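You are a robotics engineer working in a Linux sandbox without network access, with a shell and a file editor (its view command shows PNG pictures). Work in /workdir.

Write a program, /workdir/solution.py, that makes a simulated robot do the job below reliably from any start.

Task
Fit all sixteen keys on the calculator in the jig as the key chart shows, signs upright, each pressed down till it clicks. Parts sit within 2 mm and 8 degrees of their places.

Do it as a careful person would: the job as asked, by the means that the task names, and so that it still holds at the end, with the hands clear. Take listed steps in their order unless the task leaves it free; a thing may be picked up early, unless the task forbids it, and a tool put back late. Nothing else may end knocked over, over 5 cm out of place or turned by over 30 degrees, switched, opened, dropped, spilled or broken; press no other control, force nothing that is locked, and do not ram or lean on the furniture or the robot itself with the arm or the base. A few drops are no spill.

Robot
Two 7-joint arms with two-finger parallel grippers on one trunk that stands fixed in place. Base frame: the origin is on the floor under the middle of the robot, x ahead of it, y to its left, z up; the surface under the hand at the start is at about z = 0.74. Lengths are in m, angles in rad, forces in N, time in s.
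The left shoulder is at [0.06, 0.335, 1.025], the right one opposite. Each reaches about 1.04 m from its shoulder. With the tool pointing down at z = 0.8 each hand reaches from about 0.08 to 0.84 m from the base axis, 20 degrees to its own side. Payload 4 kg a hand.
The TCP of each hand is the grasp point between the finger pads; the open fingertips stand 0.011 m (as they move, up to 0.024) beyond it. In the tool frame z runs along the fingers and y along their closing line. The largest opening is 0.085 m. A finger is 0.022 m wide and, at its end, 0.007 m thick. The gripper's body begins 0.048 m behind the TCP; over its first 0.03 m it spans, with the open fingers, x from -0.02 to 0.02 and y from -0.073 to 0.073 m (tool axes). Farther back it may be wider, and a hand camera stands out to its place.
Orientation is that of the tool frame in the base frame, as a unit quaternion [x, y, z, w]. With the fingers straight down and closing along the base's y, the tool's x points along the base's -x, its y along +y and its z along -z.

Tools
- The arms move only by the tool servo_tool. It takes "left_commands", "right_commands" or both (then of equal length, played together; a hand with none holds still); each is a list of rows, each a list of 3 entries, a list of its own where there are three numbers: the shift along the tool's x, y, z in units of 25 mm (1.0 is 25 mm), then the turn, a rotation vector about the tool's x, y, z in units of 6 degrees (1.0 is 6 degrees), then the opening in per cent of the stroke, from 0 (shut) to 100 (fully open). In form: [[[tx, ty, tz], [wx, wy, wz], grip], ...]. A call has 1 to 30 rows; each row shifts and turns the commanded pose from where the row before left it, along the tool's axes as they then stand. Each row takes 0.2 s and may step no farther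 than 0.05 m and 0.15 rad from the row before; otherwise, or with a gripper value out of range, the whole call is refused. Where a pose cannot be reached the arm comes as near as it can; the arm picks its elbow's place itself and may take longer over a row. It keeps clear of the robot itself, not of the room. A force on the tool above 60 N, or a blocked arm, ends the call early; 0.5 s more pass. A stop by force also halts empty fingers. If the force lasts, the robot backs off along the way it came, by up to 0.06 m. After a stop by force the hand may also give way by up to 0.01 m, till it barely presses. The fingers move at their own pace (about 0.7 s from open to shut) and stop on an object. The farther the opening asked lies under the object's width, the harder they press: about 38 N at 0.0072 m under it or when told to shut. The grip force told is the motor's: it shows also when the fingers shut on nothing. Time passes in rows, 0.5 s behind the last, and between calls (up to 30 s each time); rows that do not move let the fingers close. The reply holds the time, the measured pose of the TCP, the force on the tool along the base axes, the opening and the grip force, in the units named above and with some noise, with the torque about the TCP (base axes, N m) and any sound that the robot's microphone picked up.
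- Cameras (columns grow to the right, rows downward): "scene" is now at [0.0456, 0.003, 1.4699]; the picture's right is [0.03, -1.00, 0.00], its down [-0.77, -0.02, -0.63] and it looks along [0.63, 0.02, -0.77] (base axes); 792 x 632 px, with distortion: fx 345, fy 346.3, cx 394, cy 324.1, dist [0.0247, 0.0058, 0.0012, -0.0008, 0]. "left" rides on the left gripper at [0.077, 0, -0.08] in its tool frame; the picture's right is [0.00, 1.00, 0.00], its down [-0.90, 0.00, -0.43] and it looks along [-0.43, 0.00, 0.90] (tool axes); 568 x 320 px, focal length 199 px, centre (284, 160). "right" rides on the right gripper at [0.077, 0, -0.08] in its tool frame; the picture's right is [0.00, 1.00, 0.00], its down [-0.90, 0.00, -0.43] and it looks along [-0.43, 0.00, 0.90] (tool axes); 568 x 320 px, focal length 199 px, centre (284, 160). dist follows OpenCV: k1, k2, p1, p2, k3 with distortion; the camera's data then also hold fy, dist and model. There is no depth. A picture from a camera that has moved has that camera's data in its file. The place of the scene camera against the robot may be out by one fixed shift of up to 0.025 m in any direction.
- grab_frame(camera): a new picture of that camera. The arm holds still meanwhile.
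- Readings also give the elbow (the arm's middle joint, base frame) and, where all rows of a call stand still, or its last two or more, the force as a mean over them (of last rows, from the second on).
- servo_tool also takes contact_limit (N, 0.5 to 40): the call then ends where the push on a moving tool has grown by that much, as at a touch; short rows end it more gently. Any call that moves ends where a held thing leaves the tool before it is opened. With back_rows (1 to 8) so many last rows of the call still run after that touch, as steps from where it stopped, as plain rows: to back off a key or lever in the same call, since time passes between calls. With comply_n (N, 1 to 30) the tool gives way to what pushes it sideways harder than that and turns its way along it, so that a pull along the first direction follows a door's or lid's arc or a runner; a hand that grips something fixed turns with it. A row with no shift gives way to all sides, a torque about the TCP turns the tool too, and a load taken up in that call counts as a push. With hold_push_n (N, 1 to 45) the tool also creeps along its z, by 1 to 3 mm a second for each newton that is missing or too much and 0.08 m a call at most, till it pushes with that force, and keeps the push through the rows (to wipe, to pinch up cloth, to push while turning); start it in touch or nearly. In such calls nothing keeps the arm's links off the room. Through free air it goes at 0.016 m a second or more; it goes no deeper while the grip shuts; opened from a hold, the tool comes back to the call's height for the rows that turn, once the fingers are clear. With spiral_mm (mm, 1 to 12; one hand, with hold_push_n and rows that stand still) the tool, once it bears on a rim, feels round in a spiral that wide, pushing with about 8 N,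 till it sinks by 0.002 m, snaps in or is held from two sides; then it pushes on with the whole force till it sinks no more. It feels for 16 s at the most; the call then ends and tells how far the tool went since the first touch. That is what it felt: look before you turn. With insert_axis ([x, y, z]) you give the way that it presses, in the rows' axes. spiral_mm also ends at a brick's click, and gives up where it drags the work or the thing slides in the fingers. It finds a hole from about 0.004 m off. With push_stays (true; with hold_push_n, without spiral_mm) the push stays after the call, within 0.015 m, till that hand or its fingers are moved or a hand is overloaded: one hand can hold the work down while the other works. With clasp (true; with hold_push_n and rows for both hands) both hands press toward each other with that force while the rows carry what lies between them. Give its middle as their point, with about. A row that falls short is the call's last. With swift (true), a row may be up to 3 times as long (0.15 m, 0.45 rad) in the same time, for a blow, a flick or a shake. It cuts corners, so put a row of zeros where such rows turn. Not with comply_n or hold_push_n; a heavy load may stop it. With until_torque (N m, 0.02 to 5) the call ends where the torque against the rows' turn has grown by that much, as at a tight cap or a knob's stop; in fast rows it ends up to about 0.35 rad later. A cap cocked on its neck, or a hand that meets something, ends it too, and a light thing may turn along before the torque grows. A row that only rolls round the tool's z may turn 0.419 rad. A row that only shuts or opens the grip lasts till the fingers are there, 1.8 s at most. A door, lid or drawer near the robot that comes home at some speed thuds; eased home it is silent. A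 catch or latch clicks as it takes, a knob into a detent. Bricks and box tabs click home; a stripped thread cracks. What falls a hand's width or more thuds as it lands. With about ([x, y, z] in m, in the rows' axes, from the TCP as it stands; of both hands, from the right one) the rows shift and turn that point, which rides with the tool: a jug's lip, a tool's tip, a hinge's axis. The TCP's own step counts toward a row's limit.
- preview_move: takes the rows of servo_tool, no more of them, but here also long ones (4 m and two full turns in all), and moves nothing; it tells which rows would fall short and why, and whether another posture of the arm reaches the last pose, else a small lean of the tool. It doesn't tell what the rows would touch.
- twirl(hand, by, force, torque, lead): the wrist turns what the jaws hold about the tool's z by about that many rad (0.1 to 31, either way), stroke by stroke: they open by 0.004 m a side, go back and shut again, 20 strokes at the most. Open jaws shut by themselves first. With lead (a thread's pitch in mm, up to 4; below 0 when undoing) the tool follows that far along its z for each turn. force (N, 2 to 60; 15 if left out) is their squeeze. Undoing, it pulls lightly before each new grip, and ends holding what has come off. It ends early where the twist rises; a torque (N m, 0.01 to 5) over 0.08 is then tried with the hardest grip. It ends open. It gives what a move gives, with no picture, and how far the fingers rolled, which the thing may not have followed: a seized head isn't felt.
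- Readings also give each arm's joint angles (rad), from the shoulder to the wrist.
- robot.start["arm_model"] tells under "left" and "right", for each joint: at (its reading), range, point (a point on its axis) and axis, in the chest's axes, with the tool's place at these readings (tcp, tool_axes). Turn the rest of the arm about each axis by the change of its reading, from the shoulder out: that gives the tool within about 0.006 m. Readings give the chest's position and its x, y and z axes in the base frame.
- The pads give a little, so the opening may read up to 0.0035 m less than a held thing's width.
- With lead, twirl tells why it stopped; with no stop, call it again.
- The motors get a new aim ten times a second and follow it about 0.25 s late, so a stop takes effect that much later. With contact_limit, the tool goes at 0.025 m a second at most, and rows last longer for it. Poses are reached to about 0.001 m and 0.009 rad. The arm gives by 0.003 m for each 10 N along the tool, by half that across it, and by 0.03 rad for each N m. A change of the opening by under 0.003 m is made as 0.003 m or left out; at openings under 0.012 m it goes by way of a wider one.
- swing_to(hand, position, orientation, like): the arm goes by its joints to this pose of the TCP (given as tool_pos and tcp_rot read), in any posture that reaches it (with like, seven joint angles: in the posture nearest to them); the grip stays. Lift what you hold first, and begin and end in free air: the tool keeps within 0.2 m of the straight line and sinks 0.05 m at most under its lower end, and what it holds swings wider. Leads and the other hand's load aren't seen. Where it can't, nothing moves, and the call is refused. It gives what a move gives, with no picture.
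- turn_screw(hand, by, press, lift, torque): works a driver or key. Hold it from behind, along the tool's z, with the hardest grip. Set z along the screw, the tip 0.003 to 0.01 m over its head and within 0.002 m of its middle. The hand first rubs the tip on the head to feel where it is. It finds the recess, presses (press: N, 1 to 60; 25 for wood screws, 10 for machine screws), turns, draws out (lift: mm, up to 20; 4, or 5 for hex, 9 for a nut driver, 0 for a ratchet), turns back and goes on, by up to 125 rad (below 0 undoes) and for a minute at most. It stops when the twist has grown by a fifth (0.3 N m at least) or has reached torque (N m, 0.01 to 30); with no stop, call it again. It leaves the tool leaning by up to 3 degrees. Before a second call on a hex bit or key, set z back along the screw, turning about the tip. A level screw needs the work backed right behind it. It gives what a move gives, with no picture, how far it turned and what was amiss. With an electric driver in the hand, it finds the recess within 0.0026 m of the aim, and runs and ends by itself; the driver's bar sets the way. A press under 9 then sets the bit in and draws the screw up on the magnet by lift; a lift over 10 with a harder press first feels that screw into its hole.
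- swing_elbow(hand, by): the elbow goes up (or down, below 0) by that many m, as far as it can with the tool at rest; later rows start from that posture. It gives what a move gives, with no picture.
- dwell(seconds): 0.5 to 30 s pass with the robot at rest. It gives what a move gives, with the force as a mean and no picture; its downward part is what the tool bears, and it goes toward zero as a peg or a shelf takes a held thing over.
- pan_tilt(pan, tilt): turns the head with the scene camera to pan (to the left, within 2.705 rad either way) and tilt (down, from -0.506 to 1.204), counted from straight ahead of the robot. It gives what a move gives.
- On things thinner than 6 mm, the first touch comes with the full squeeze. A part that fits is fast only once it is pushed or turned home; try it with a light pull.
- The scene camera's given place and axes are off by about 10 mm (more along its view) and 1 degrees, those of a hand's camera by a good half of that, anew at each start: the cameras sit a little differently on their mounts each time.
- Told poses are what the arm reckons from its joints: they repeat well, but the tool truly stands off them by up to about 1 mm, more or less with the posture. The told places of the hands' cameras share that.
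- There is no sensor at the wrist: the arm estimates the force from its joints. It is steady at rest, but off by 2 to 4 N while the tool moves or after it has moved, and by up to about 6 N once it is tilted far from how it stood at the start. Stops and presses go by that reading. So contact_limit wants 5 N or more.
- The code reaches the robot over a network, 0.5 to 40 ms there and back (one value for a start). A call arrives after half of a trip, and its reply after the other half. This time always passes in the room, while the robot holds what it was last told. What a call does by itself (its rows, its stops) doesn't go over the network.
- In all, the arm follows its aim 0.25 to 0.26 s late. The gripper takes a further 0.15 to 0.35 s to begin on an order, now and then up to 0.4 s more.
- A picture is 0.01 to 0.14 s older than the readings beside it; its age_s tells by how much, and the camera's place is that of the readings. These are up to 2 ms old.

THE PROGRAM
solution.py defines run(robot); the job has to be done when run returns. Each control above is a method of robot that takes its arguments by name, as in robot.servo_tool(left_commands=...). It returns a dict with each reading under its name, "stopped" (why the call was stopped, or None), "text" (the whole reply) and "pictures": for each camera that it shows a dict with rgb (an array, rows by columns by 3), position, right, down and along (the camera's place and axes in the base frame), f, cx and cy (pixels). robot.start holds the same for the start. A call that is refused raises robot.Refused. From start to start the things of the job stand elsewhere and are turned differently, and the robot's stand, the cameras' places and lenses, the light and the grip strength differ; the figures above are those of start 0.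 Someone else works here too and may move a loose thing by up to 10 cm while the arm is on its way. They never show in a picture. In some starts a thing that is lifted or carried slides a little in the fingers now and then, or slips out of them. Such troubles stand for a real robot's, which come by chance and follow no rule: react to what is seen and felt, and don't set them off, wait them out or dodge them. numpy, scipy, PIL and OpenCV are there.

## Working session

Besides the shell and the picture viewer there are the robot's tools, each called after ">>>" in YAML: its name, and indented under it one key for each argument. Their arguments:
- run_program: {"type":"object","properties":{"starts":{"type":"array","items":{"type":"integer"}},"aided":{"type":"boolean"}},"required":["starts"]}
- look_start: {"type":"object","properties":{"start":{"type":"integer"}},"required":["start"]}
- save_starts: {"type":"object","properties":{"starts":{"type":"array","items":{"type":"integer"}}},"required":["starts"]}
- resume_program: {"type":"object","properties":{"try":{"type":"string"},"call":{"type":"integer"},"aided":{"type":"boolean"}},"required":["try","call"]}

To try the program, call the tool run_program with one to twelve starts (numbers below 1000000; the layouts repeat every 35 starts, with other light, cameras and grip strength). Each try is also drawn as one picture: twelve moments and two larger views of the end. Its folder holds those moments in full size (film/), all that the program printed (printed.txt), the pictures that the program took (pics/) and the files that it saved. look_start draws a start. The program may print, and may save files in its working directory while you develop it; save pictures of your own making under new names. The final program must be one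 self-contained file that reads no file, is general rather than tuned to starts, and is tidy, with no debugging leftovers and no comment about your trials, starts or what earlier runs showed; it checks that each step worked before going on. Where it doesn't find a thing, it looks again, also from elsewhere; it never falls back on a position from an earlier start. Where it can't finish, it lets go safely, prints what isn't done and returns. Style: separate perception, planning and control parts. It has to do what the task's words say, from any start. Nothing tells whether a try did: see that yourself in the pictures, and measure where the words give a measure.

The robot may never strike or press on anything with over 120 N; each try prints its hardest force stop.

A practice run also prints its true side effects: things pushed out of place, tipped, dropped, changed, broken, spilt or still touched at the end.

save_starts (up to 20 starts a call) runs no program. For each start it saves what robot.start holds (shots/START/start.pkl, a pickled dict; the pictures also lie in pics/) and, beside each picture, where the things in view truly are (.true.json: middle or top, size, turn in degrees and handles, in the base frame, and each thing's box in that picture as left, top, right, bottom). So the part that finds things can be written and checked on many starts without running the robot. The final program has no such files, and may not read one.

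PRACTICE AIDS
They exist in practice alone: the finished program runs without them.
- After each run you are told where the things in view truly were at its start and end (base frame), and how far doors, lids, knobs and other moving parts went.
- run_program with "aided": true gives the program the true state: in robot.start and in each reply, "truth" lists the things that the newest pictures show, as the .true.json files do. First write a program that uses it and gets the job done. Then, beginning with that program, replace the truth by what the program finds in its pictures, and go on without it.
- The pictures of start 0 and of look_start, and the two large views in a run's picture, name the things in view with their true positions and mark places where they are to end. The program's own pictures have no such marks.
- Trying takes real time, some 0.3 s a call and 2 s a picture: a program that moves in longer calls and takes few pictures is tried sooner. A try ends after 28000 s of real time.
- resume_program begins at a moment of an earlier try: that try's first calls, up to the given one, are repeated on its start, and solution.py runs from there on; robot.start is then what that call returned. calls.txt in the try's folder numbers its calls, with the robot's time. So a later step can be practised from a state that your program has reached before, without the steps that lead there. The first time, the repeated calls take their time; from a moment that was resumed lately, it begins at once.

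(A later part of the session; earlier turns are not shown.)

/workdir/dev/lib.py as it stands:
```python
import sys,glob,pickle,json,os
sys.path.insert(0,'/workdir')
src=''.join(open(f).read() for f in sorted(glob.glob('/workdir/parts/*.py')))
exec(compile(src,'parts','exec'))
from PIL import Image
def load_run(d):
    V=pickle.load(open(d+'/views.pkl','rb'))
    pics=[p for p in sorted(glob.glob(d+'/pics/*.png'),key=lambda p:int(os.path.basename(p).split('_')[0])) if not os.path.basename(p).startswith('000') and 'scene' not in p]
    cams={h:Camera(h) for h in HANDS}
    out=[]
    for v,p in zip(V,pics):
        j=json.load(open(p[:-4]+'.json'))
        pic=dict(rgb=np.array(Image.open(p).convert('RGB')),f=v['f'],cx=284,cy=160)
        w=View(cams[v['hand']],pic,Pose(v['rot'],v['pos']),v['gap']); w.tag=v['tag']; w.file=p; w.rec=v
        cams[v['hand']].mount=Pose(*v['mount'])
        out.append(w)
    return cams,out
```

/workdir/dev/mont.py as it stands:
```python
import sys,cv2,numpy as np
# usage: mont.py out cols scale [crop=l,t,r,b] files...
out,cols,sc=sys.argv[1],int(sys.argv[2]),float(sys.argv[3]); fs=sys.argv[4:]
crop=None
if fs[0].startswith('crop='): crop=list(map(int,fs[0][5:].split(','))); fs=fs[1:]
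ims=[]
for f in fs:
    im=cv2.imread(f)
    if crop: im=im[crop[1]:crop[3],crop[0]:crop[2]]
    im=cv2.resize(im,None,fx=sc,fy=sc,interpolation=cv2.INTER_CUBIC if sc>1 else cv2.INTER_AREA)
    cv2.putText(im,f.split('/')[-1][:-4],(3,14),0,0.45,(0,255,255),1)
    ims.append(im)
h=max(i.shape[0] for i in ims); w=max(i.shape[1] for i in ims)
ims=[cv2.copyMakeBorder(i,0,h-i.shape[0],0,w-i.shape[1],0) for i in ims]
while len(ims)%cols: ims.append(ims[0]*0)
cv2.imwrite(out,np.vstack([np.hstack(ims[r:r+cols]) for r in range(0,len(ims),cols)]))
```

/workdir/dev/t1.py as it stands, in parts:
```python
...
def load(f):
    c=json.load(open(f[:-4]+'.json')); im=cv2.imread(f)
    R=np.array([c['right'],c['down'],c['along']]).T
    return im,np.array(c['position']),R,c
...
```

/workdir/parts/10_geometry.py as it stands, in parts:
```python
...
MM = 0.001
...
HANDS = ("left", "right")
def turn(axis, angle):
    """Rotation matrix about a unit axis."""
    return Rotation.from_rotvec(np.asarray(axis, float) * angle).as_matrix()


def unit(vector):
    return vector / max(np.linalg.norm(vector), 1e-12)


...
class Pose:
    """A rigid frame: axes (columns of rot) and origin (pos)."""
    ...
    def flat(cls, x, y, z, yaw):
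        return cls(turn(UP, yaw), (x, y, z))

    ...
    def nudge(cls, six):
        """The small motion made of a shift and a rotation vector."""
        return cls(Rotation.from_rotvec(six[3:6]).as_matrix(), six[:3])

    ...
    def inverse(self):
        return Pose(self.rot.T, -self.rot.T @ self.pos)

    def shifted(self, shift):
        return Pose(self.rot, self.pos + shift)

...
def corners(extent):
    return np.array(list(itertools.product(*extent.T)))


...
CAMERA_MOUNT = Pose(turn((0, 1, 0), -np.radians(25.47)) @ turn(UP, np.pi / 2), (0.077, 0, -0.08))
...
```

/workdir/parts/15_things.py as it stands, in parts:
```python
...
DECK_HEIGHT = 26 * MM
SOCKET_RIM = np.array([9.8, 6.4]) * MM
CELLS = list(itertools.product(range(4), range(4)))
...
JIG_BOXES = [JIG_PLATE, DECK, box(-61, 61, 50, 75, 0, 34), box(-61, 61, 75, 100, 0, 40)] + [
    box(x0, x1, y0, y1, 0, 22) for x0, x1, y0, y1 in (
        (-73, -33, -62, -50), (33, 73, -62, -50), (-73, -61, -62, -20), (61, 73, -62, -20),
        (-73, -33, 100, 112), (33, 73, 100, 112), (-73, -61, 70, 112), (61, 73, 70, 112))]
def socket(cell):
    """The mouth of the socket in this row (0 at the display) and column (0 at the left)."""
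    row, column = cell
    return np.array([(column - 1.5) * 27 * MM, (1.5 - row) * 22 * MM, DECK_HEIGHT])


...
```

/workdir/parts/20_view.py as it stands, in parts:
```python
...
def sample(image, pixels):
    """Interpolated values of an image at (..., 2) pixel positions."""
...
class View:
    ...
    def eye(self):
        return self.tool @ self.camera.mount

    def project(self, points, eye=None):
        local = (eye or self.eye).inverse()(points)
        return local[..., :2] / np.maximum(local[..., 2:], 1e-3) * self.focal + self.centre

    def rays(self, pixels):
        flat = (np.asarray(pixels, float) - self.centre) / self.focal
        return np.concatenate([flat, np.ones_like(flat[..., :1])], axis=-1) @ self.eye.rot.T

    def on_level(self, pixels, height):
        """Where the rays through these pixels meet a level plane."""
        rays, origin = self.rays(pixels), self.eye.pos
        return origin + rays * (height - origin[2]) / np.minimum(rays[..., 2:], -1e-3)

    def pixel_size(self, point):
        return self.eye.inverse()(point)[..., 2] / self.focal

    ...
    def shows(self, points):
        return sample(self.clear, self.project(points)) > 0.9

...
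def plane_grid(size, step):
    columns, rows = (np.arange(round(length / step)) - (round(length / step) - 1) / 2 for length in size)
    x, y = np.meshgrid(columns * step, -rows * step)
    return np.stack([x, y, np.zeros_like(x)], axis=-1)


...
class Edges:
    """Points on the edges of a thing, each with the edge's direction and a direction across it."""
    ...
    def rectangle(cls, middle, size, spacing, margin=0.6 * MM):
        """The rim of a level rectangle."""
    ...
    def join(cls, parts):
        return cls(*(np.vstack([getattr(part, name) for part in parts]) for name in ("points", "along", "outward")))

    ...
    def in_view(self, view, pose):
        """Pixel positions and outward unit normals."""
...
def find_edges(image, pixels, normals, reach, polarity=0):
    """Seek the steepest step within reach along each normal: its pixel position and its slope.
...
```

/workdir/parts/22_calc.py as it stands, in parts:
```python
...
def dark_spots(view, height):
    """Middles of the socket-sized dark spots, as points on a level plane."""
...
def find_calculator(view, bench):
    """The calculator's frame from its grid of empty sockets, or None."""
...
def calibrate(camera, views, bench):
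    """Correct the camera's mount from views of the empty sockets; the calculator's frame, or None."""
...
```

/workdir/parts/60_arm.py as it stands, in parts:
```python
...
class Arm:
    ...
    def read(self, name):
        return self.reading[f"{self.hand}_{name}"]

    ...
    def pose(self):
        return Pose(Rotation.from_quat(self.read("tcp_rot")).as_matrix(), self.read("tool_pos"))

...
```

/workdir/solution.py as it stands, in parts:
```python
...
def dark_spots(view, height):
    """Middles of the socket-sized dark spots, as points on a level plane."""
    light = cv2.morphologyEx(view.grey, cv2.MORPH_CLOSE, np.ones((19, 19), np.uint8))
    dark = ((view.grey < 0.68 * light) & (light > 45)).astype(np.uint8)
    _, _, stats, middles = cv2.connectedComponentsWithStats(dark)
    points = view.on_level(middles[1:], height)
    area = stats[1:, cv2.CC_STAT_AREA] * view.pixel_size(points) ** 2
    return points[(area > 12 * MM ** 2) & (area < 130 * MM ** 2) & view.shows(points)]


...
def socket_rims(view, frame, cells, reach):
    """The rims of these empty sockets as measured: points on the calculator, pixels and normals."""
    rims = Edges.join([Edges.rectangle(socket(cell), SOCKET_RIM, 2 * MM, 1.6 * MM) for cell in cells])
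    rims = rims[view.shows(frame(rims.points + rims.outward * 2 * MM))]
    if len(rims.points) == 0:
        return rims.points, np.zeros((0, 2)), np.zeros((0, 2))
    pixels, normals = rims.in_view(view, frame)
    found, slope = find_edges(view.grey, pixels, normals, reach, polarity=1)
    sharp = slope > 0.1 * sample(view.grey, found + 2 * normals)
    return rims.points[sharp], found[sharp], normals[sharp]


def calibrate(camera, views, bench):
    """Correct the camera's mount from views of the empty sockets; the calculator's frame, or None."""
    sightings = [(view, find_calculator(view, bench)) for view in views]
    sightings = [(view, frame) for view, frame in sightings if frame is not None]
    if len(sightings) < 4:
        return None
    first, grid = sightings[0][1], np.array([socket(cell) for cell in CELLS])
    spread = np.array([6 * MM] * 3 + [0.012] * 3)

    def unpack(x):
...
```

View /workdir/v/a.png

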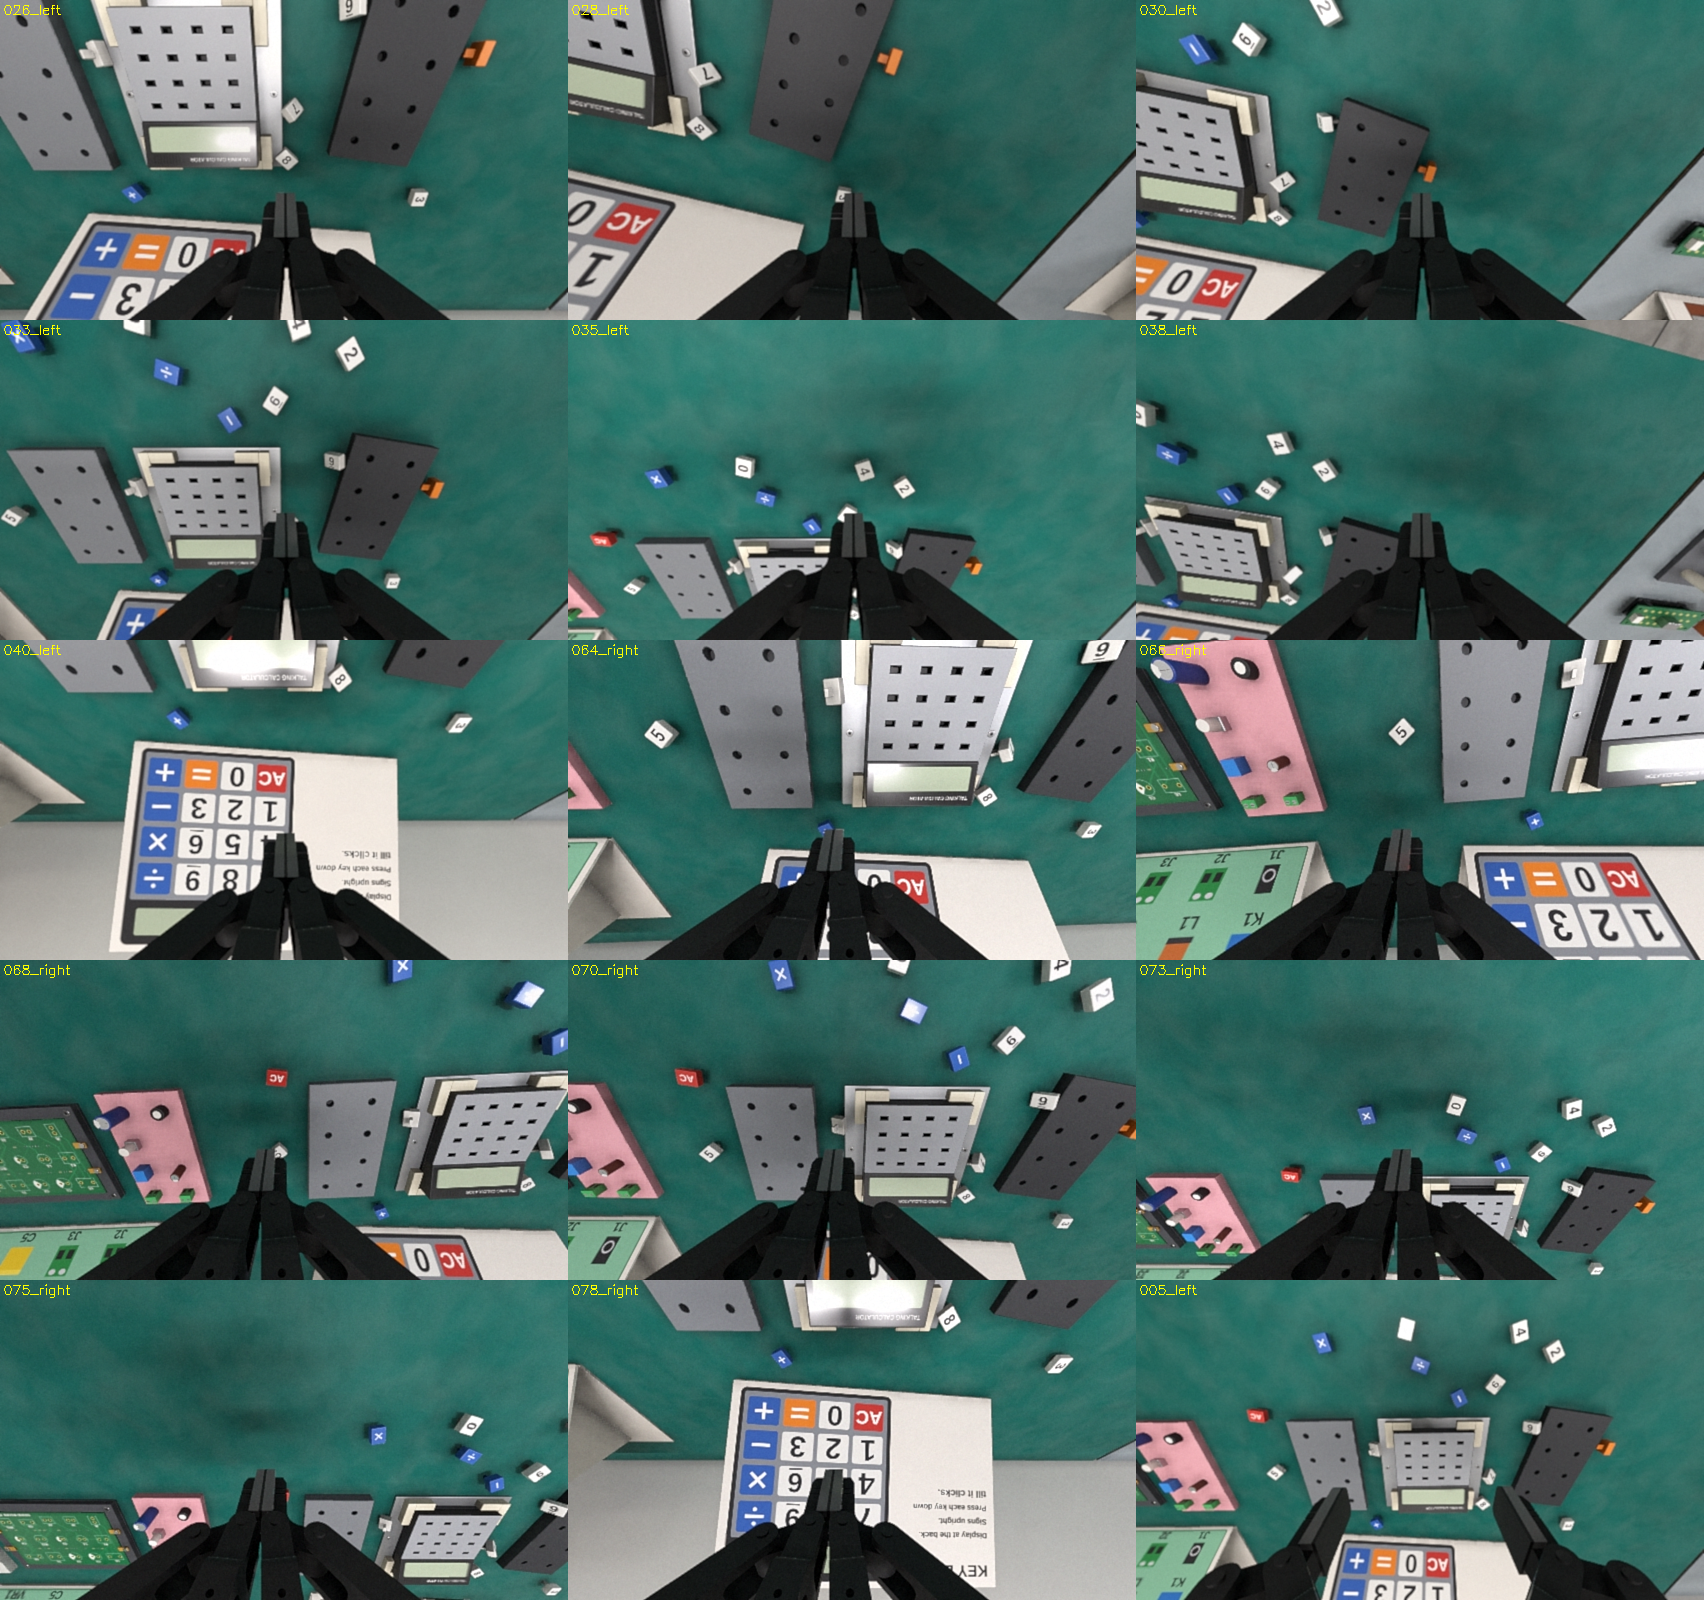

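```bash
cd /workdir && ls shots/12 shots/12/pics; python3 - <<'EOF'
import json
j=json.load(open('shots/12/pics/000_scene.true.json'))
print(type(j))
for t in (j if isinstance(j,list) else j['things'])[:40]: print(t)
EOF
```

```text
shots/12:
pics
start.pkl

shots/12/pics:
000_left.json
000_left.png
000_left.true.json
000_right.json
000_right.png
000_right.true.json
000_scene.json
000_scene.png
000_scene.true.json
<class 'dict'>
{'name': 'seven key', 'centre': [0.691, 0.146, 0.749], 'size': [0.022, 0.017, 0.02], 'yaw': -53.0, 'tilt': 51, 'foot_top_z': [0.734, 0.763], 'box': [364, 288, 375, 299]}
{'name': 'eight key', 'centre': [0.746, 0.143, 0.75], 'size': [0.022, 0.017, 0.02], 'yaw': 44.0, 'tilt': 0, 'foot_top_z': [0.74, 0.76], 'box': [370, 271, 380, 280]}
{'name': 'nine key', 'centre': [0.595, 0.206, 0.749], 'size': [0.022, 0.017, 0.02], 'yaw': 99.0, 'tilt': 51, 'foot_top_z': [0.734, 0.763], 'box': [333, 316, 344, 327]}
{'name': 'divide key', 'centre': [0.504, 0.03, 0.75], 'size': [0.022, 0.017, 0.02], 'yaw': -111.0, 'tilt': 0, 'foot_top_z': [0.74, 0.76], 'box': [406, 357, 419, 370]}
{'name': 'four key', 'centre': [0.466, 0.155, 0.75], 'size': [0.022, 0.017, 0.02], 'yaw': 19.0, 'tilt': 0, 'foot_top_z': [0.74, 0.76], 'box': [345, 367, 354, 380]}
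{'name': 'five key', 'centre': [0.673, -0.218, 0.75], 'size': [0.022, 0.017, 0.02], 'yaw': 129.0, 'tilt': 0, 'foot_top_z': [0.74, 0.76], 'box': [522, 306, 534, 317]}
{'name': 'six key', 'centre': [0.53, 0.133, 0.75], 'size': [0.022, 0.017, 0.02], 'yaw': 146.0, 'tilt': 0, 'foot_top_z': [0.74, 0.76], 'box': [358, 342, 371, 355]}
{'name': 'times key', 'centre': [0.476, -0.094, 0.75], 'size': [0.022, 0.017, 0.02], 'yaw': 11.0, 'tilt': 0, 'foot_top_z': [0.74, 0.76], 'box': [468, 376, 479, 388]}
{'name': 'one key', 'centre': [0.633, -0.047, 0.753], 'size': [0.022, 0.017, 0.02], 'yaw': -174.0, 'tilt': 150, 'foot_top_z': [0.74, 0.766], 'box': [446, 314, 455, 326]}
{'name': 'two key', 'centre': [0.489, 0.204, 0.75], 'size': [0.022, 0.017, 0.02], 'yaw': 37.0, 'tilt': 0, 'foot_top_z': [0.74, 0.76], 'box': [322, 355, 334, 368]}
{'name': 'three key', 'centre': [0.804, 0.318, 0.75], 'size': [0.022, 0.017, 0.02], 'yaw': 0.0, 'tilt': 0, 'foot_top_z': [0.74, 0.76]}
{'name': 'minus key', 'centre': [0.548, 0.085, 0.75], 'size': [0.022, 0.017, 0.02], 'yaw': -152.0, 'tilt': 0, 'foot_top_z': [0.74, 0.76], 'box': [383, 337, 394, 349]}
{'name': 'clear key', 'centre': [0.571, -0.212, 0.75], 'size': [0.022, 0.017, 0.02], 'yaw': -99.0, 'tilt': 0, 'foot_top_z': [0.74, 0.76], 'box': [523, 343, 536, 353]}
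{'name': 'zero key', 'centre': [0.462, 0.013, 0.75], 'size': [0.022, 0.017, 0.02], 'yaw': 164.0, 'tilt': 0, 'foot_top_z': [0.74, 0.76], 'box': [413, 375, 425, 389]}
{'name': 'equals key', 'centre': [0.634, 0.329, 0.748], 'size': [0.022, 0.017, 0.02], 'yaw': 176.0, 'tilt': 90, 'foot_top_z': [0.74, 0.757], 'box': [282, 299, 293, 310]}
{'name': 'plus key', 'centre': [0.796, -0.059, 0.75], 'size': [0.022, 0.017, 0.02], 'yaw': -154.0, 'tilt': 0, 'foot_top_z': [0.74, 0.76], 'box': [454, 263, 463, 273]}
```

```bash
cd /workdir && cat > /tmp/a.py <<'EOF'
exec(open('/workdir/dev/lib.py').read())
cams,V=load_run('runs/009_start24')
cams['right'].mount=CAMERA_MOUNT
W=[v for v in V if v.tag=='cal' and v.camera.hand=='right']
for v in W:
    f=find_calculator(v,0.74); print(v.file,len(dark_spots(v,0.766)),None if f is None else (f.pos,f.yaw))
print(calibrate(cams['right'],W,0.74),getattr(cams['right'],'residual',None))
os.system('python3 dev/mont.py v/a.png 3 0.8 '+' '.join(v.file for v in W))
EOF
python3 /tmp/a.py
```

```text
runs/009_start24/pics/048_right.png 52 (array([ 0.5452, -0.0495,  0.74  ]), np.float64(-1.5774618422294577))
runs/009_start24/pics/050_right.png 43 None
runs/009_start24/pics/052_right.png 35 None
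runs/009_start24/pics/055_right.png 43 None
runs/009_start24/pics/057_right.png 46 None
runs/009_start24/pics/059_right.png 36 None
None None
```

View /workdir/v/a.png

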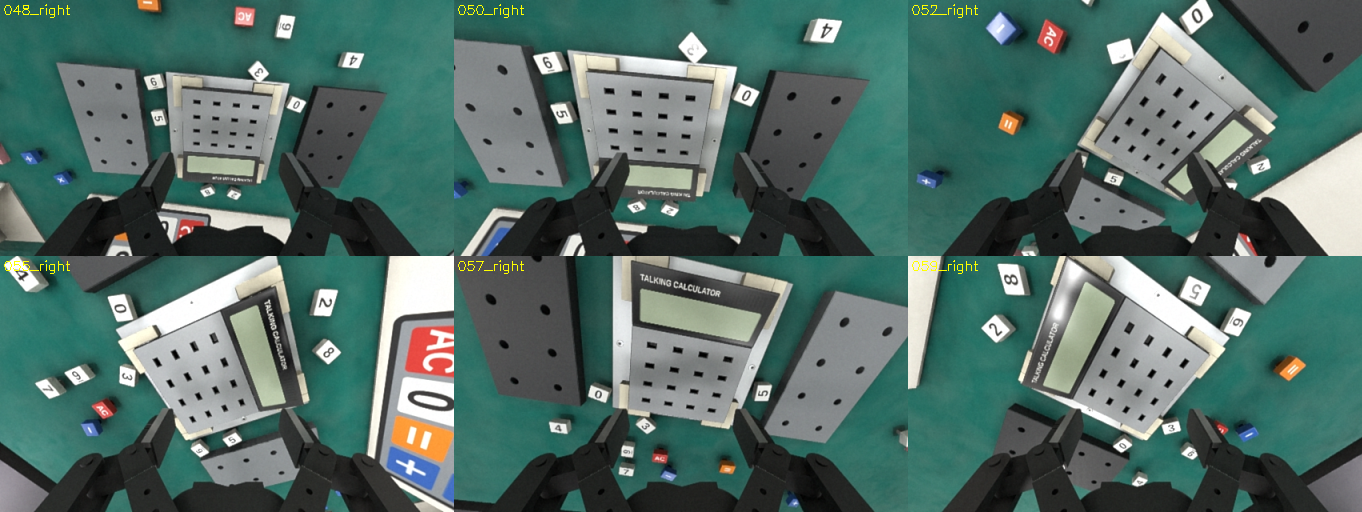

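```bash
cd /workdir && python3 - <<'EOF'
import json,glob,numpy as np
j=json.load(open('shots/12/pics/000_scene.true.json')); print(j.keys())
for k in j:
    if k!='things': print(k,str(j[k])[:600])
print([t['name'] for t in j['things'] if 'key' not in t['name']])
EOF
cat > /tmp/a.py <<'EOF'
exec(open('/workdir/dev/lib.py').read())
for s in range(35):
    T={}
    for f in glob.glob(f'shots/{s}/pics/*.true.json'):
        for t in json.load(open(f))['things']: T[t['name']]=t
    odd=[(n.split()[0],t['tilt'],round(t['centre'][2]-0.74,3),round(t['foot_top_z'][1]-t['foot_top_z'][0],3)) for n,t in T.items() if t['tilt']>0 or abs(t['centre'][2]-0.75)>0.001]
    print(s,len(T),odd)
EOF
python3 /tmp/a.py
```

```text
dict_keys(['time_s', 'things'])
time_s 0.0
[]
0 16 []
1 16 []
2 16 [('divide', 90, 0.011, 0.022)]
3 16 []
4 16 [('nine', 24, 0.01, 0.025), ('three', 90, 0.011, 0.022)]
5 16 []
6 16 [('three', 24, 0.01, 0.025)]
7 16 [('two', 143, 0.013, 0.026), ('minus', 0, 0.016, 0.02)]
8 16 []
9 16 [('equals', 90, 0.011, 0.022)]
10 16 [('four', 90, 0.008, 0.017)]
11 16 [('eight', 90, 0.011, 0.022)]
12 16 [('seven', 51, 0.009, 0.029), ('nine', 51, 0.009, 0.029), ('one', 150, 0.013, 0.026), ('equals', 90, 0.008, 0.017)]
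13 16 [('four', 90, 0.008, 0.017)]
14 16 [('divide', 51, 0.009, 0.029)]
15 16 [('divide', 90, 0.008, 0.017)]
16 16 []
17 16 []
18 16 [('five', 0, 0.015, 0.02), ('three', 90, 0.008, 0.017)]
19 16 [('times', 180, 0.01, 0.02), ('plus', 90, 0.008, 0.017)]
20 16 [('nine', 90, 0.011, 0.022), ('plus', 0, 0.015, 0.02)]
21 16 []
22 16 []
23 16 []
24 16 []
25 16 [('nine', 0, 0.016, 0.02)]
26 16 [('eight', 90, 0.011, 0.022)]
27 16 [('four', 90, 0.008, 0.017)]
28 16 [('nine', 90, 0.008, 0.017), ('clear', 4, 0.015, 0.021)]
29 16 [('five', 90, 0.008, 0.017)]
30 16 []
31 16 []
32 16 [('eight', 0, 0.015, 0.02)]
33 16 []
34 16 []
```

```bash
cd /workdir && cat > parts/22_calc.py <<'EOF'

# =============================================================================
# Perception: the calculator
# =============================================================================

def match_grid(spots, grid, stretch):
    """Find a grid of four rows of four among spots on a plane, up to half a turn.

    The spots may be out of scale by the share stretch. Gives the numbers of
    the grid's points that were found and of their spots, or None.
    """
    spots, grid = (points[:, 0] + 1j * points[:, 1] for points in (spots, grid))
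    pitch = min(abs(grid[1] - grid[0]), abs(grid[4] - grid[0]))
    best, best_score = None, 0
    for a, b in itertools.permutations(range(len(spots)), 2):
        scale = (spots[b] - spots[a]) / (grid[3] - grid[0])
        if abs(abs(scale) - 1) > stretch:
            continue
        for first in grid[::4]:
            misses = abs(((grid - first) * scale + spots[a])[:, None] - spots) / pitch
            hit = misses.min(axis=1) < 0.25
            score = (0.5 - misses.min(axis=1)[hit]).sum()
            if hit.sum() >= 13 and score > best_score:
                best, best_score = (np.flatnonzero(hit), misses.argmin(axis=1)[hit]), score
    return best


def dark_spots(view, height):
    """Middles of the socket-sized dark spots, as points on a level plane."""
    light = cv2.morphologyEx(view.grey, cv2.MORPH_CLOSE, np.ones((19, 19), np.uint8))
    dark = ((view.grey < 0.68 * light) & (light > 45)).astype(np.uint8)
    _, _, stats, middles = cv2.connectedComponentsWithStats(dark)
    points = view.on_level(middles[1:], height)
    area = stats[1:, cv2.CC_STAT_AREA] * view.pixel_size(points) ** 2
    return points[(area > 12 * MM ** 2) & (area < 140 * MM ** 2) & view.shows(points)]


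@dataclass
class Sighting:
    """The calculator as one picture shows it: its frame, and sockets with their pixels."""
    view: View
    frame: Pose
    sockets: np.ndarray
    pixels: np.ndarray


def find_calculator(view, bench):
    """Find the calculator by its grid of empty sockets; None if the picture does not show it."""
    spots = dark_spots(view, bench + DECK_HEIGHT)
    grid = np.array([socket(cell) for cell in CELLS])
    match = match_grid(spots, grid, 0.16)
    if match is None:
        return None
    spots = spots[match[1]]

    def sighting(sockets):
        model, seen = (points[:, 0] + 1j * points[:, 1] for points in (sockets, spots))
        yaw = np.angle(np.vdot(model - model.mean(), seen - seen.mean()))
        origin = seen.mean() - model.mean() * np.exp(1j * yaw)
        return Sighting(view, Pose.flat(origin.real, origin.imag, bench, yaw), sockets, view.project(spots))

    def bench_under_display(option):
        patch = plane_grid((0.1, 0.02), 0.005) + (0, 0.09, DECK_HEIGHT)
        return sample(view.bench, view.project(option.frame(patch))).mean()
    return min(sighting(grid[match[0]]), sighting(grid[15 - match[0]]), key=bench_under_display)


def socket_rims(view, frame, cells, reach):
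    """The rims of these empty sockets as measured: points on the calculator, pixels and normals."""
    rims = Edges.join([Edges.rectangle(socket(cell), SOCKET_RIM, 2 * MM, 1.6 * MM) for cell in cells])
    rims = rims[view.shows(frame(rims.points + rims.outward * 2 * MM))]
    if len(rims.points) == 0:
        return rims.points, np.zeros((0, 2)), np.zeros((0, 2))
    pixels, normals = rims.in_view(view, frame)
    found, slope = find_edges(view.grey, pixels, normals, reach, polarity=1)
    sharp = slope > 0.1 * sample(view.grey, found + 2 * normals)
    return rims.points[sharp], found[sharp], normals[sharp]


def calibrate(camera, views, bench):
    """Correct the camera's mount from views of the empty sockets; the calculator's frame, or None."""
    sightings = [sighting for sighting in (find_calculator(view, bench) for view in views) if sighting]
    if len(sightings) < 4:
        return None
    first = sightings[0].frame
    spread = np.array([6 * MM] * 3 + [0.012] * 3)

    def unpack(x):
        return CAMERA_MOUNT @ Pose.nudge(x), Pose.flat(*(first.pos + (x[6], x[7], 0)), first.yaw + x[8])

    def solve(x, measured):
        def misfit(x):
            mount, frame = unpack(x)
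            errors = [((view.project(frame(points), view.tool @ mount) - pixels) * normals).sum(axis=1)
                      for view, points, pixels, normals in measured]
            return np.concatenate(errors + [x[:6] / spread])
        return least_squares(misfit, x, loss="soft_l1", f_scale=0.7, x_scale=0.01)

    def middles(seen):
        facing = np.sign(np.cos(seen.frame.yaw - first.yaw))
        return (seen.view, np.repeat(seen.sockets * (facing, facing, 1), 2, 0), np.repeat(seen.pixels, 2, 0),
                np.tile(np.eye(2), (len(seen.pixels), 1)))
    fit = solve(np.zeros(9), [middles(seen) for seen in sightings])
    for reach in (2.5, 1.5):
        camera.mount, frame = unpack(fit.x)
        fit = solve(fit.x, [(seen.view, *socket_rims(seen.view, frame, CELLS, reach)) for seen in sightings])
    camera.mount, frame = unpack(fit.x)
    camera.residual = np.median(abs(fit.fun)), fit.x, len(sightings)  #DEV
    return frame if np.median(abs(fit.fun)) < 0.8 else None

EOF
cat > /tmp/a.py <<'EOF'
exec(open('/workdir/dev/lib.py').read())
for r in ('24','4','12'):
  cams,V=load_run('runs/009_start'+r)
  for h in HANDS:
    for tags in (('cal',),('cal','survey','lookout')):
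        cams[h].mount=CAMERA_MOUNT
        W=[v for v in V if v.tag in tags and v.camera.hand==h]
        F=calibrate(cams[h],W,0.74); print(r,h,F.pos,round(np.degrees(F.yaw),2),cams[h].residual[0].round(2),cams[h].residual[1][:6]*1000,cams[h].residual[2])
EOF
python3 /tmp/a.py
```

```text
24 left [ 0.5477 -0.0502  0.74  ] -89.95 0.34 [ 0.6181  1.2435 -8.5039 -2.3611 -7.6401 -3.8119] 6
24 left [ 0.5477 -0.0501  0.74  ] -90.0 0.32 [ 0.609   1.4992 -8.5319 -0.9549 -7.659  -2.8361] 10
24 right [ 0.5484 -0.049   0.74  ] -89.99 0.29 [ -1.1158   2.6502 -13.7466  -1.5977   6.8073  -2.9229] 6
24 right [ 0.5484 -0.049   0.74  ] -89.99 0.29 [ -1.1158   2.6502 -13.7466  -1.5977   6.8073  -2.9229] 6
4 left [0.598  0.0502 0.74  ] -90.29 0.44 [ 1.0632 -2.5008  4.5178 -1.7977  6.2481  5.7222] 6
4 left [0.598  0.0502 0.74  ] -89.94 0.41 [ 0.5228 -2.1251  4.4531  0.7565  9.3489  0.2983] 11
4 right [0.5977 0.0506 0.74  ] -89.88 0.29 [ 3.2507 -3.1919 -0.8742 -4.7904  2.8251 -6.3466] 6
4 right [0.5977 0.0506 0.74  ] -89.98 0.29 [ 3.1617 -3.2088 -0.8443 -4.984   3.2322 -4.1743] 9
12 left [0.6479 0.0502 0.74  ] -89.48 0.44 [ 0.2164 -5.5625 -1.3312 -9.8592 -5.6551 -3.0287] 6
12 left [0.648  0.0502 0.74  ] -90.02 0.41 [ -0.1793  -5.7506  -1.4268 -11.0455  -3.0134   7.1485] 11
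12 right [0.648  0.0501 0.74  ] -90.2 0.35 [10.2235 -3.6006 -3.7984 -9.9361  5.6035  2.694 ] 6
12 right [0.648  0.0501 0.74  ] -90.21 0.36 [10.6981 -2.9333 -3.9557 -6.1662  2.9668  2.8358] 9
```

```bash
cd /workdir && cat >> dev/lib.py <<'EOF'
def calibrated(d,tags=('cal','survey','lookout')):
    cams,V=load_run(d); F={}
    for h in HANDS:
        cams[h].mount=CAMERA_MOUNT
        F[h]=calibrate(cams[h],[v for v in V if v.tag in tags and v.camera.hand==h],0.74)
    for v in V:
        if v.camera.hand=='right': v.tool=v.tool.shifted(F['left'].pos-F['right'].pos); v.cache={}
    return F['left'],V
def wire(im,v,pose,ext,sc,col=(0,255,255),off=(0,0)):
    P=corners(ext); p=(v.project(pose(P))+0.5-off)*sc-0.5
    for i in range(8):
        for b in (1,2,4):
            if not i&b: cv2.line(im,tuple(np.round(p[i]*8).astype(int)),tuple(np.round(p[i|b]*8).astype(int)),col,1,cv2.LINE_AA,3)
def bgr(x): return np.ascontiguousarray(np.clip(x,0,255).astype(np.uint8)[...,::-1])
def tile(ims,cols):
    h=max(i.shape[0] for i in ims); w=max(i.shape[1] for i in ims)
    ims=[cv2.copyMakeBorder(i,0,h-i.shape[0],0,w-i.shape[1],0) for i in ims]
    while len(ims)%cols: ims.append(ims[0]*0)
    return np.vstack([np.hstack(ims[r:r+cols]) for r in range(0,len(ims),cols)])
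def truth(s):
    T={}
    for f in glob.glob(f'/workdir/shots/{s%35}/pics/*.true.json'):
        for t in json.load(open(f))['things']: T[t['name'].split()[0]]=t
    return T
EOF
cat > /tmp/a.py <<'EOF'
exec(open('/workdir/dev/lib.py').read())
F,V=calibrated('runs/009_start24')
ims=[]
W=[v for v in V if v.tag=='cal']
for v in (W[7],W[9],W[10],W[11]):
    c=np.round(v.project(F((0,0.025,0.02)))).astype(int); l=np.clip(c[0]-150,0,268); t=np.clip(c[1]-120,0,80)
    im=cv2.resize(bgr(v.rgb[t:t+240,l:l+300]),None,fx=3,fy=3,interpolation=cv2.INTER_CUBIC)
    for b in JIG_BOXES: wire(im,v,F,b,3,(0,0,255),(l,t))
    ims.append(im)
cv2.imwrite('v/a.png',tile(ims,2))
EOF
python3 /tmp/a.py
```

```text
(no output)
```

View /workdir/v/a.png

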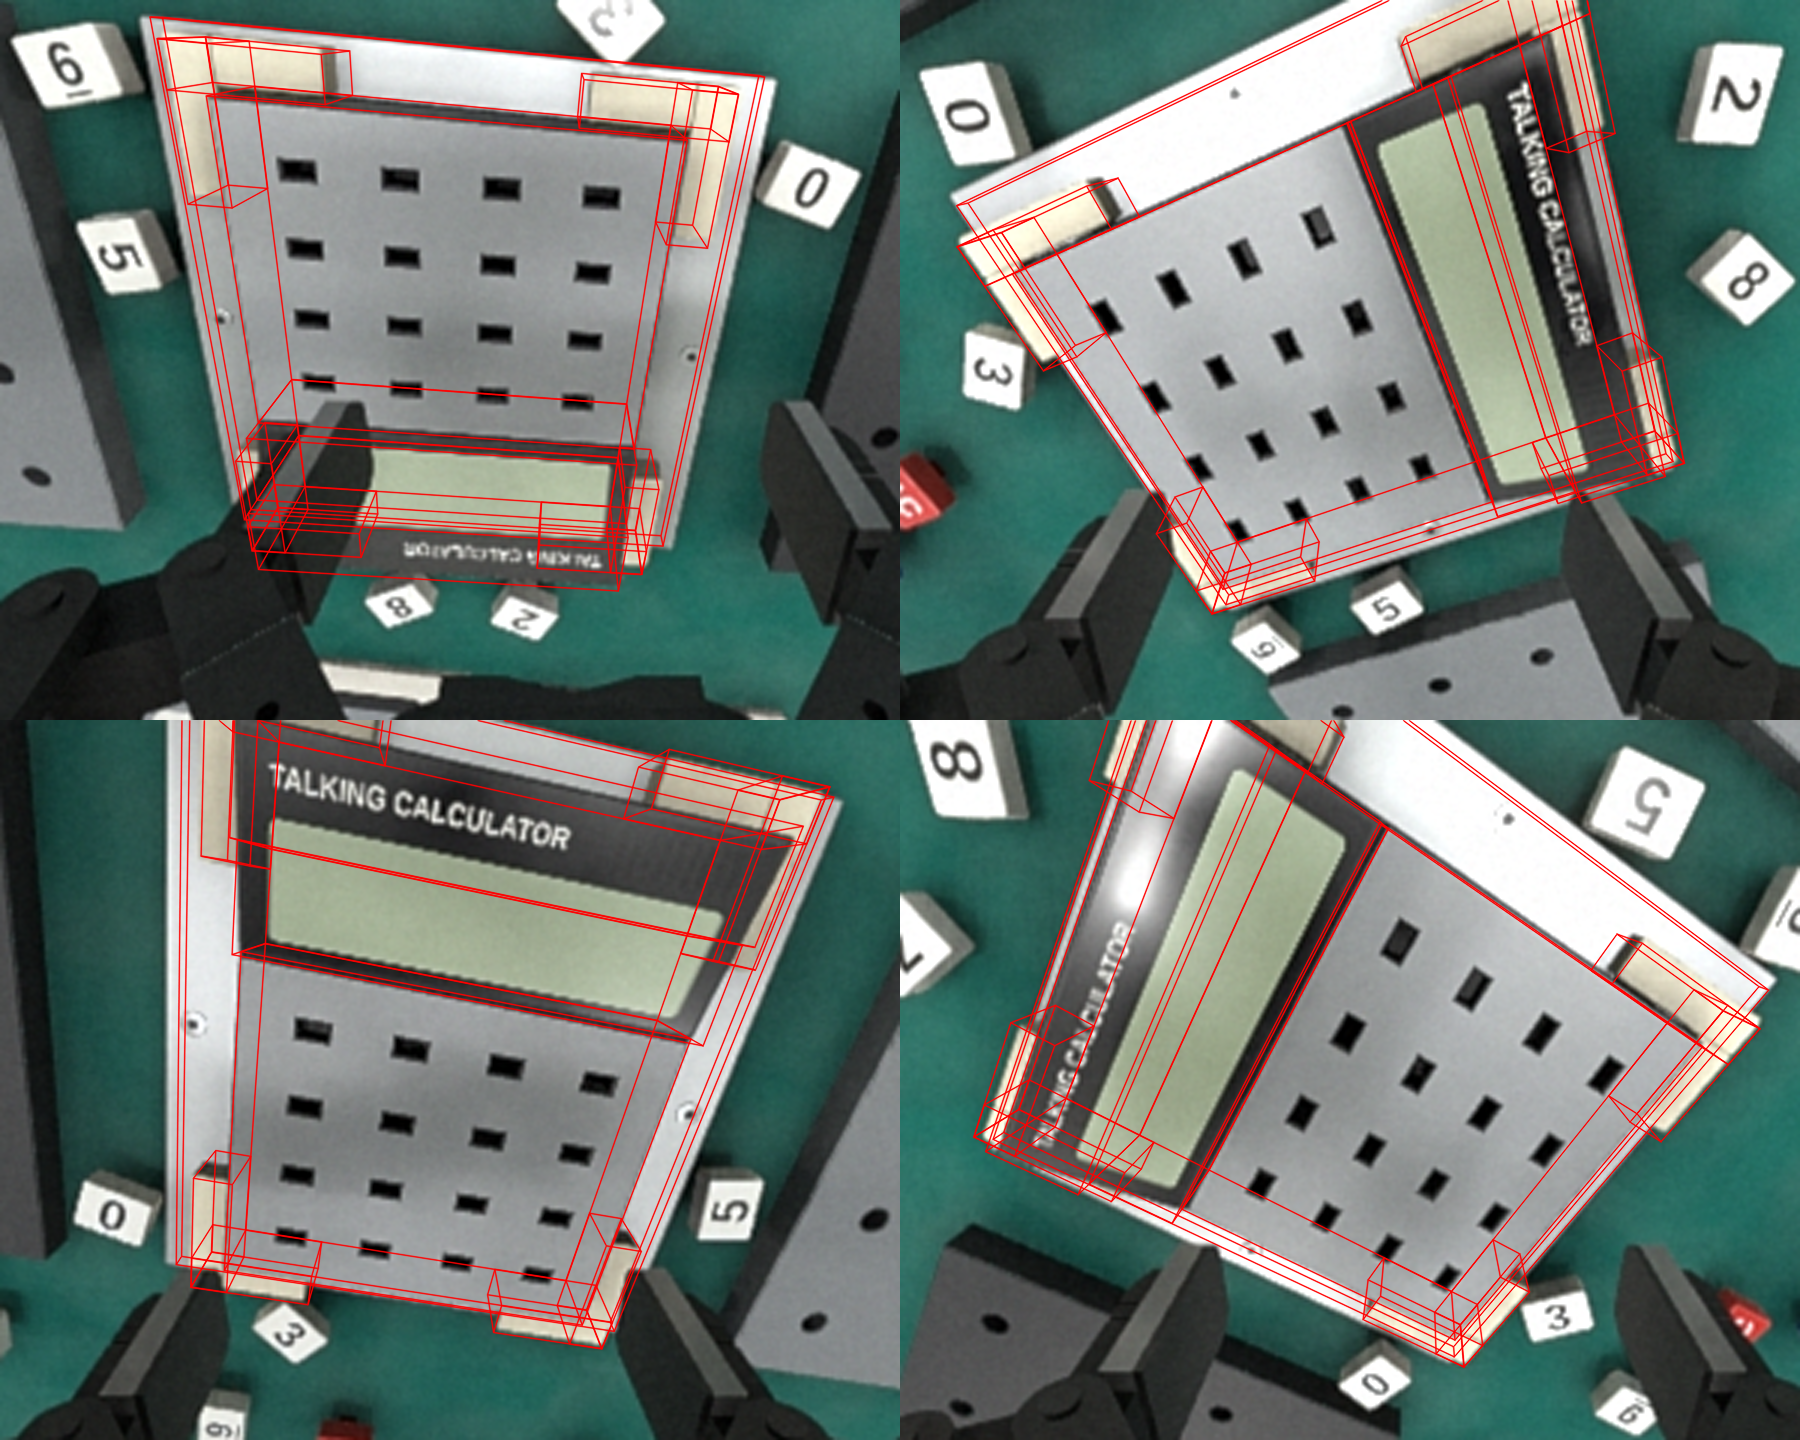

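```bash
cd /workdir && cat > /tmp/a.py <<'EOF'
exec(open('/workdir/dev/lib.py').read())
from scipy.optimize import minimize
def line_score(V,F,a,b):
    s=np.linspace(0,1,25)[:,None]; P=F(np.array(a)*MM*(1-s)+np.array(b)*MM*s); tot=0
    for v in V:
        p=v.project(P); d=unit(p[-1]-p[0]); n=np.array([d[1],-d[0]])
        ok=sample(v.clear,p)>0.9
        g=np.linalg.norm(sample(v.rgb,p+0.7*n)-sample(v.rgb,p-0.7*n),axis=1)
        tot+=np.sqrt(g[ok]).sum()
    return tot
for r in ('24','4'):
    F,V=calibrated('runs/009_start'+r); W=[v for v in V if v.tag=='cal']
    def scan(name,f,us,zs):
        S=np.array([[line_score(W,F,*f(u,z)) for z in zs] for u in us]); i,j=np.unravel_index(S.argmax(),S.shape); print(name,us[i].round(2),zs[j].round(2),end=' | ')
    A=np.arange
    scan('plateR',lambda u,z:((u,-50,z),(u,100,z)),A(82,92,.5),A(2,9,.5))
    scan('plateL',lambda u,z:((-u,-50,z),(-u,100,z)),A(82,92,.5),A(2,9,.5))
    scan('plateF',lambda u,z:((-70,-u,z),(70,-u,z)),A(63,72,.5),A(2,9,.5))
    scan('plateB',lambda u,z:((-70,u,z),(70,u,z)),A(110,120,.5),A(2,9,.5))
    scan('deckR',lambda u,z:((u,-45,z),(u,45,z)),A(58,64,.25),A(23,29,.5))
    scan('deckL',lambda u,z:((-u,-45,z),(-u,45,z)),A(58,64,.25),A(23,29,.5))
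    scan('deckF',lambda u,z:((-55,-u,z),(55,-u,z)),A(47,53,.25),A(23,29,.5))
    scan('deckB',lambda u,z:((-55,u,z),(55,u,z)),A(46,52,.25),A(23,29,.5))
    scan('wedge',lambda u,z:((-55,u,z),(55,u,z)),A(94,104,.5),A(32,46,.5))
    scan('lcd',lambda u,z:((-45,u,z),(45,u,z)),A(74,88,.5),A(28,42,.5))
    scan('blk',lambda u,z:((u,-58,z),(u,-25,z)),A(68,78,.5),A(14,26,.5))
    scan('blkF',lambda u,z:((36,-u,z),(70,-u,z)),A(57,66,.5),A(14,26,.5))
    print()
    print(F.pos)
EOF
python3 /tmp/a.py; ls runs/009_start12/film; python3 dev/mont.py v/a.png 2 1.0 runs/009_start12/film/*0[4]* runs/009_start12/film/*0[9]*
```

```text
plateR 87.5 5.5 | plateL 87.5 5.5 | plateF 66.0 6.0 | plateB 115.0 2.5 | deckR 61.0 26.5 | deckL 62.25 24.5 | deckF 49.5 27.0 | deckB 48.5 26.0 | wedge 98.0 39.0 | lcd 80.5 36.0 | blk 75.0 17.0 | blkF 63.5 18.0 | 
[ 0.5477 -0.0501  0.74  ]
plateR 87.5 5.5 | plateL 87.0 6.5 | plateF 66.0 6.0 | plateB 113.5 6.5 | deckR 61.25 26.5 | deckL 62.0 24.5 | deckF 49.5 26.5 | deckB 48.5 26.0 | wedge 97.5 40.0 | lcd 80.5 36.0 | blk 75.5 17.0 | blkF 63.5 18.0 | 
[0.598  0.0502 0.74  ]
00_0s.png
01_6s.png
02_16s.png
03_22s.png
04_29s.png
05_34s.png
06_46s.png
07_52s.png
08_59s.png
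09_70s.png
10_82s.png
11_86s.png
```

View /workdir/v/a.png

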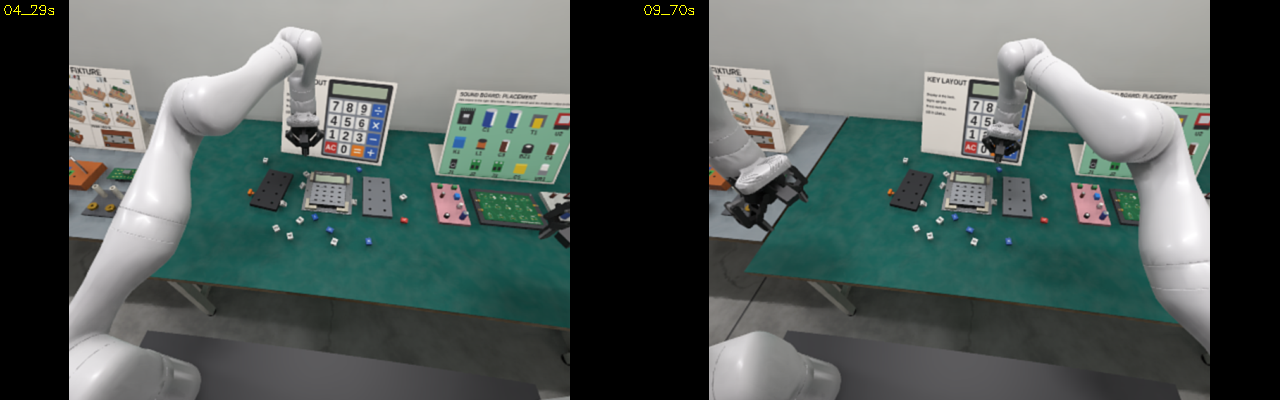

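```bash
cd /workdir && cat > /tmp/a.py <<'EOF'
exec(open('/workdir/dev/lib.py').read())
F,V=calibrated('runs/009_start12')
W=[v for v in V if v.tag=='chart']
def tri(pairs):
    A=np.zeros((3,3)); b=np.zeros(3)
    for v,p in pairs:
        d=unit(v.rays(np.array(p,float))); M=np.eye(3)-np.outer(d,d); A+=M; b+=M@v.eye.pos
    return F.inverse()(np.linalg.solve(A,b))*1000
def refine(v,p):
    q=np.array([[p]],np.float32); cv2.cornerSubPix(v.grey,q,(4,4),(-1,-1),(3,30,0.01)); return q[0,0]
l,r=W
for name,a,b in [('botR',(134,101),(165,100)),('botL',(397,118),(423,119)),('topR',(109,311),(150,305))]:
    print(name,tri([(l,refine(l,a)),(r,refine(r,b))]))
def blobs(v):
    m=v.rgb.max(axis=2); top=cv2.morphologyEx(cv2.GaussianBlur(m,(0,0),0.6),cv2.MORPH_TOPHAT,np.ones((45,45),np.uint8))
    out=[]
    for th in (160,):
        cs,_=cv2.findContours((m>th).astype(np.uint8),cv2.RETR_LIST,cv2.CHAIN_APPROX_NONE)
        for c in cs:
            M=cv2.moments(c)
            if 450<M['m00']<1200: out.append((M['m10']/M['m00'],M['m01']/M['m00'],M['m00']))
    return np.array(out)
a,b=blobs(l),blobs(r)
for p in a:
    k=np.argmin(np.linalg.norm(b[:,:2]-(p[:2]+(33,0)),axis=1))
    if np.linalg.norm(b[k,:2]-p[:2]-(33,0))<14: print(p.round(),b[k].round(),tri([(l,p[:2]),(r,b[k,:2])]).round(1))
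cv2.imwrite('v/a.png',tile([cv2.resize(bgr(v.rgb[80:,80:460]),None,fx=2.3,fy=2.3,interpolation=cv2.INTER_CUBIC) for v in W],2))
EOF
python3 /tmp/a.py; python3 - <<'EOF'
import cv2,numpy as np
ims=[cv2.imread(f'/workdir/shots/{s}/pics/000_scene.png')[120:400,150:700] for s in (0,3,7,16,19,22,28,29,33)]
cv2.imwrite('/workdir/v/b.png',np.vstack([np.hstack(ims[i:i+3]) for i in (0,3,6)]))
EOF
```

```text
botR [200.5927 194.4796   0.3635]
botL [-217.5037  225.4869    8.8131]
topR [173.0822 286.1729 262.1952]
[ 195.  203. 1032.] [226. 201. 967.] [104.  280.3 132.3]
[ 157.  201. 1158.] [ 189.  200. 1112.] [158.1 274.  133.1]
[270. 171. 901.] [299. 170. 848.] [ -8.5 262.8  87.1]
[234. 169. 938.] [264. 168. 893.] [ 46.1 257.4  87.3]
[198. 168. 974.] [229. 166. 914.] [101.1 253.3  86.8]
[ 161.  166. 1084.] [ 192.  164. 1035.] [154.5 246.   88.5]
[271. 138. 888.] [300. 137. 848.] [-10.9 235.2  42.3]
[237. 136. 891.] [266. 135. 834.] [ 43.6 231.1  41.6]
[201. 134. 958.] [231. 133. 917.] [ 97.8 225.2  42.5]
[164. 132. 990.] [196. 131. 896.] [151.6 219.8  43.3]
[  40.  139. 1125.] [  66.  138. 1018.] [415.9 271.9  11.8]
[322.  24. 690.] [366.  23. 508.] [-71.2  82.6  18.9]
[186.  25. 610.] [231.  25. 796.] [74.1 86.7 13. ]
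```

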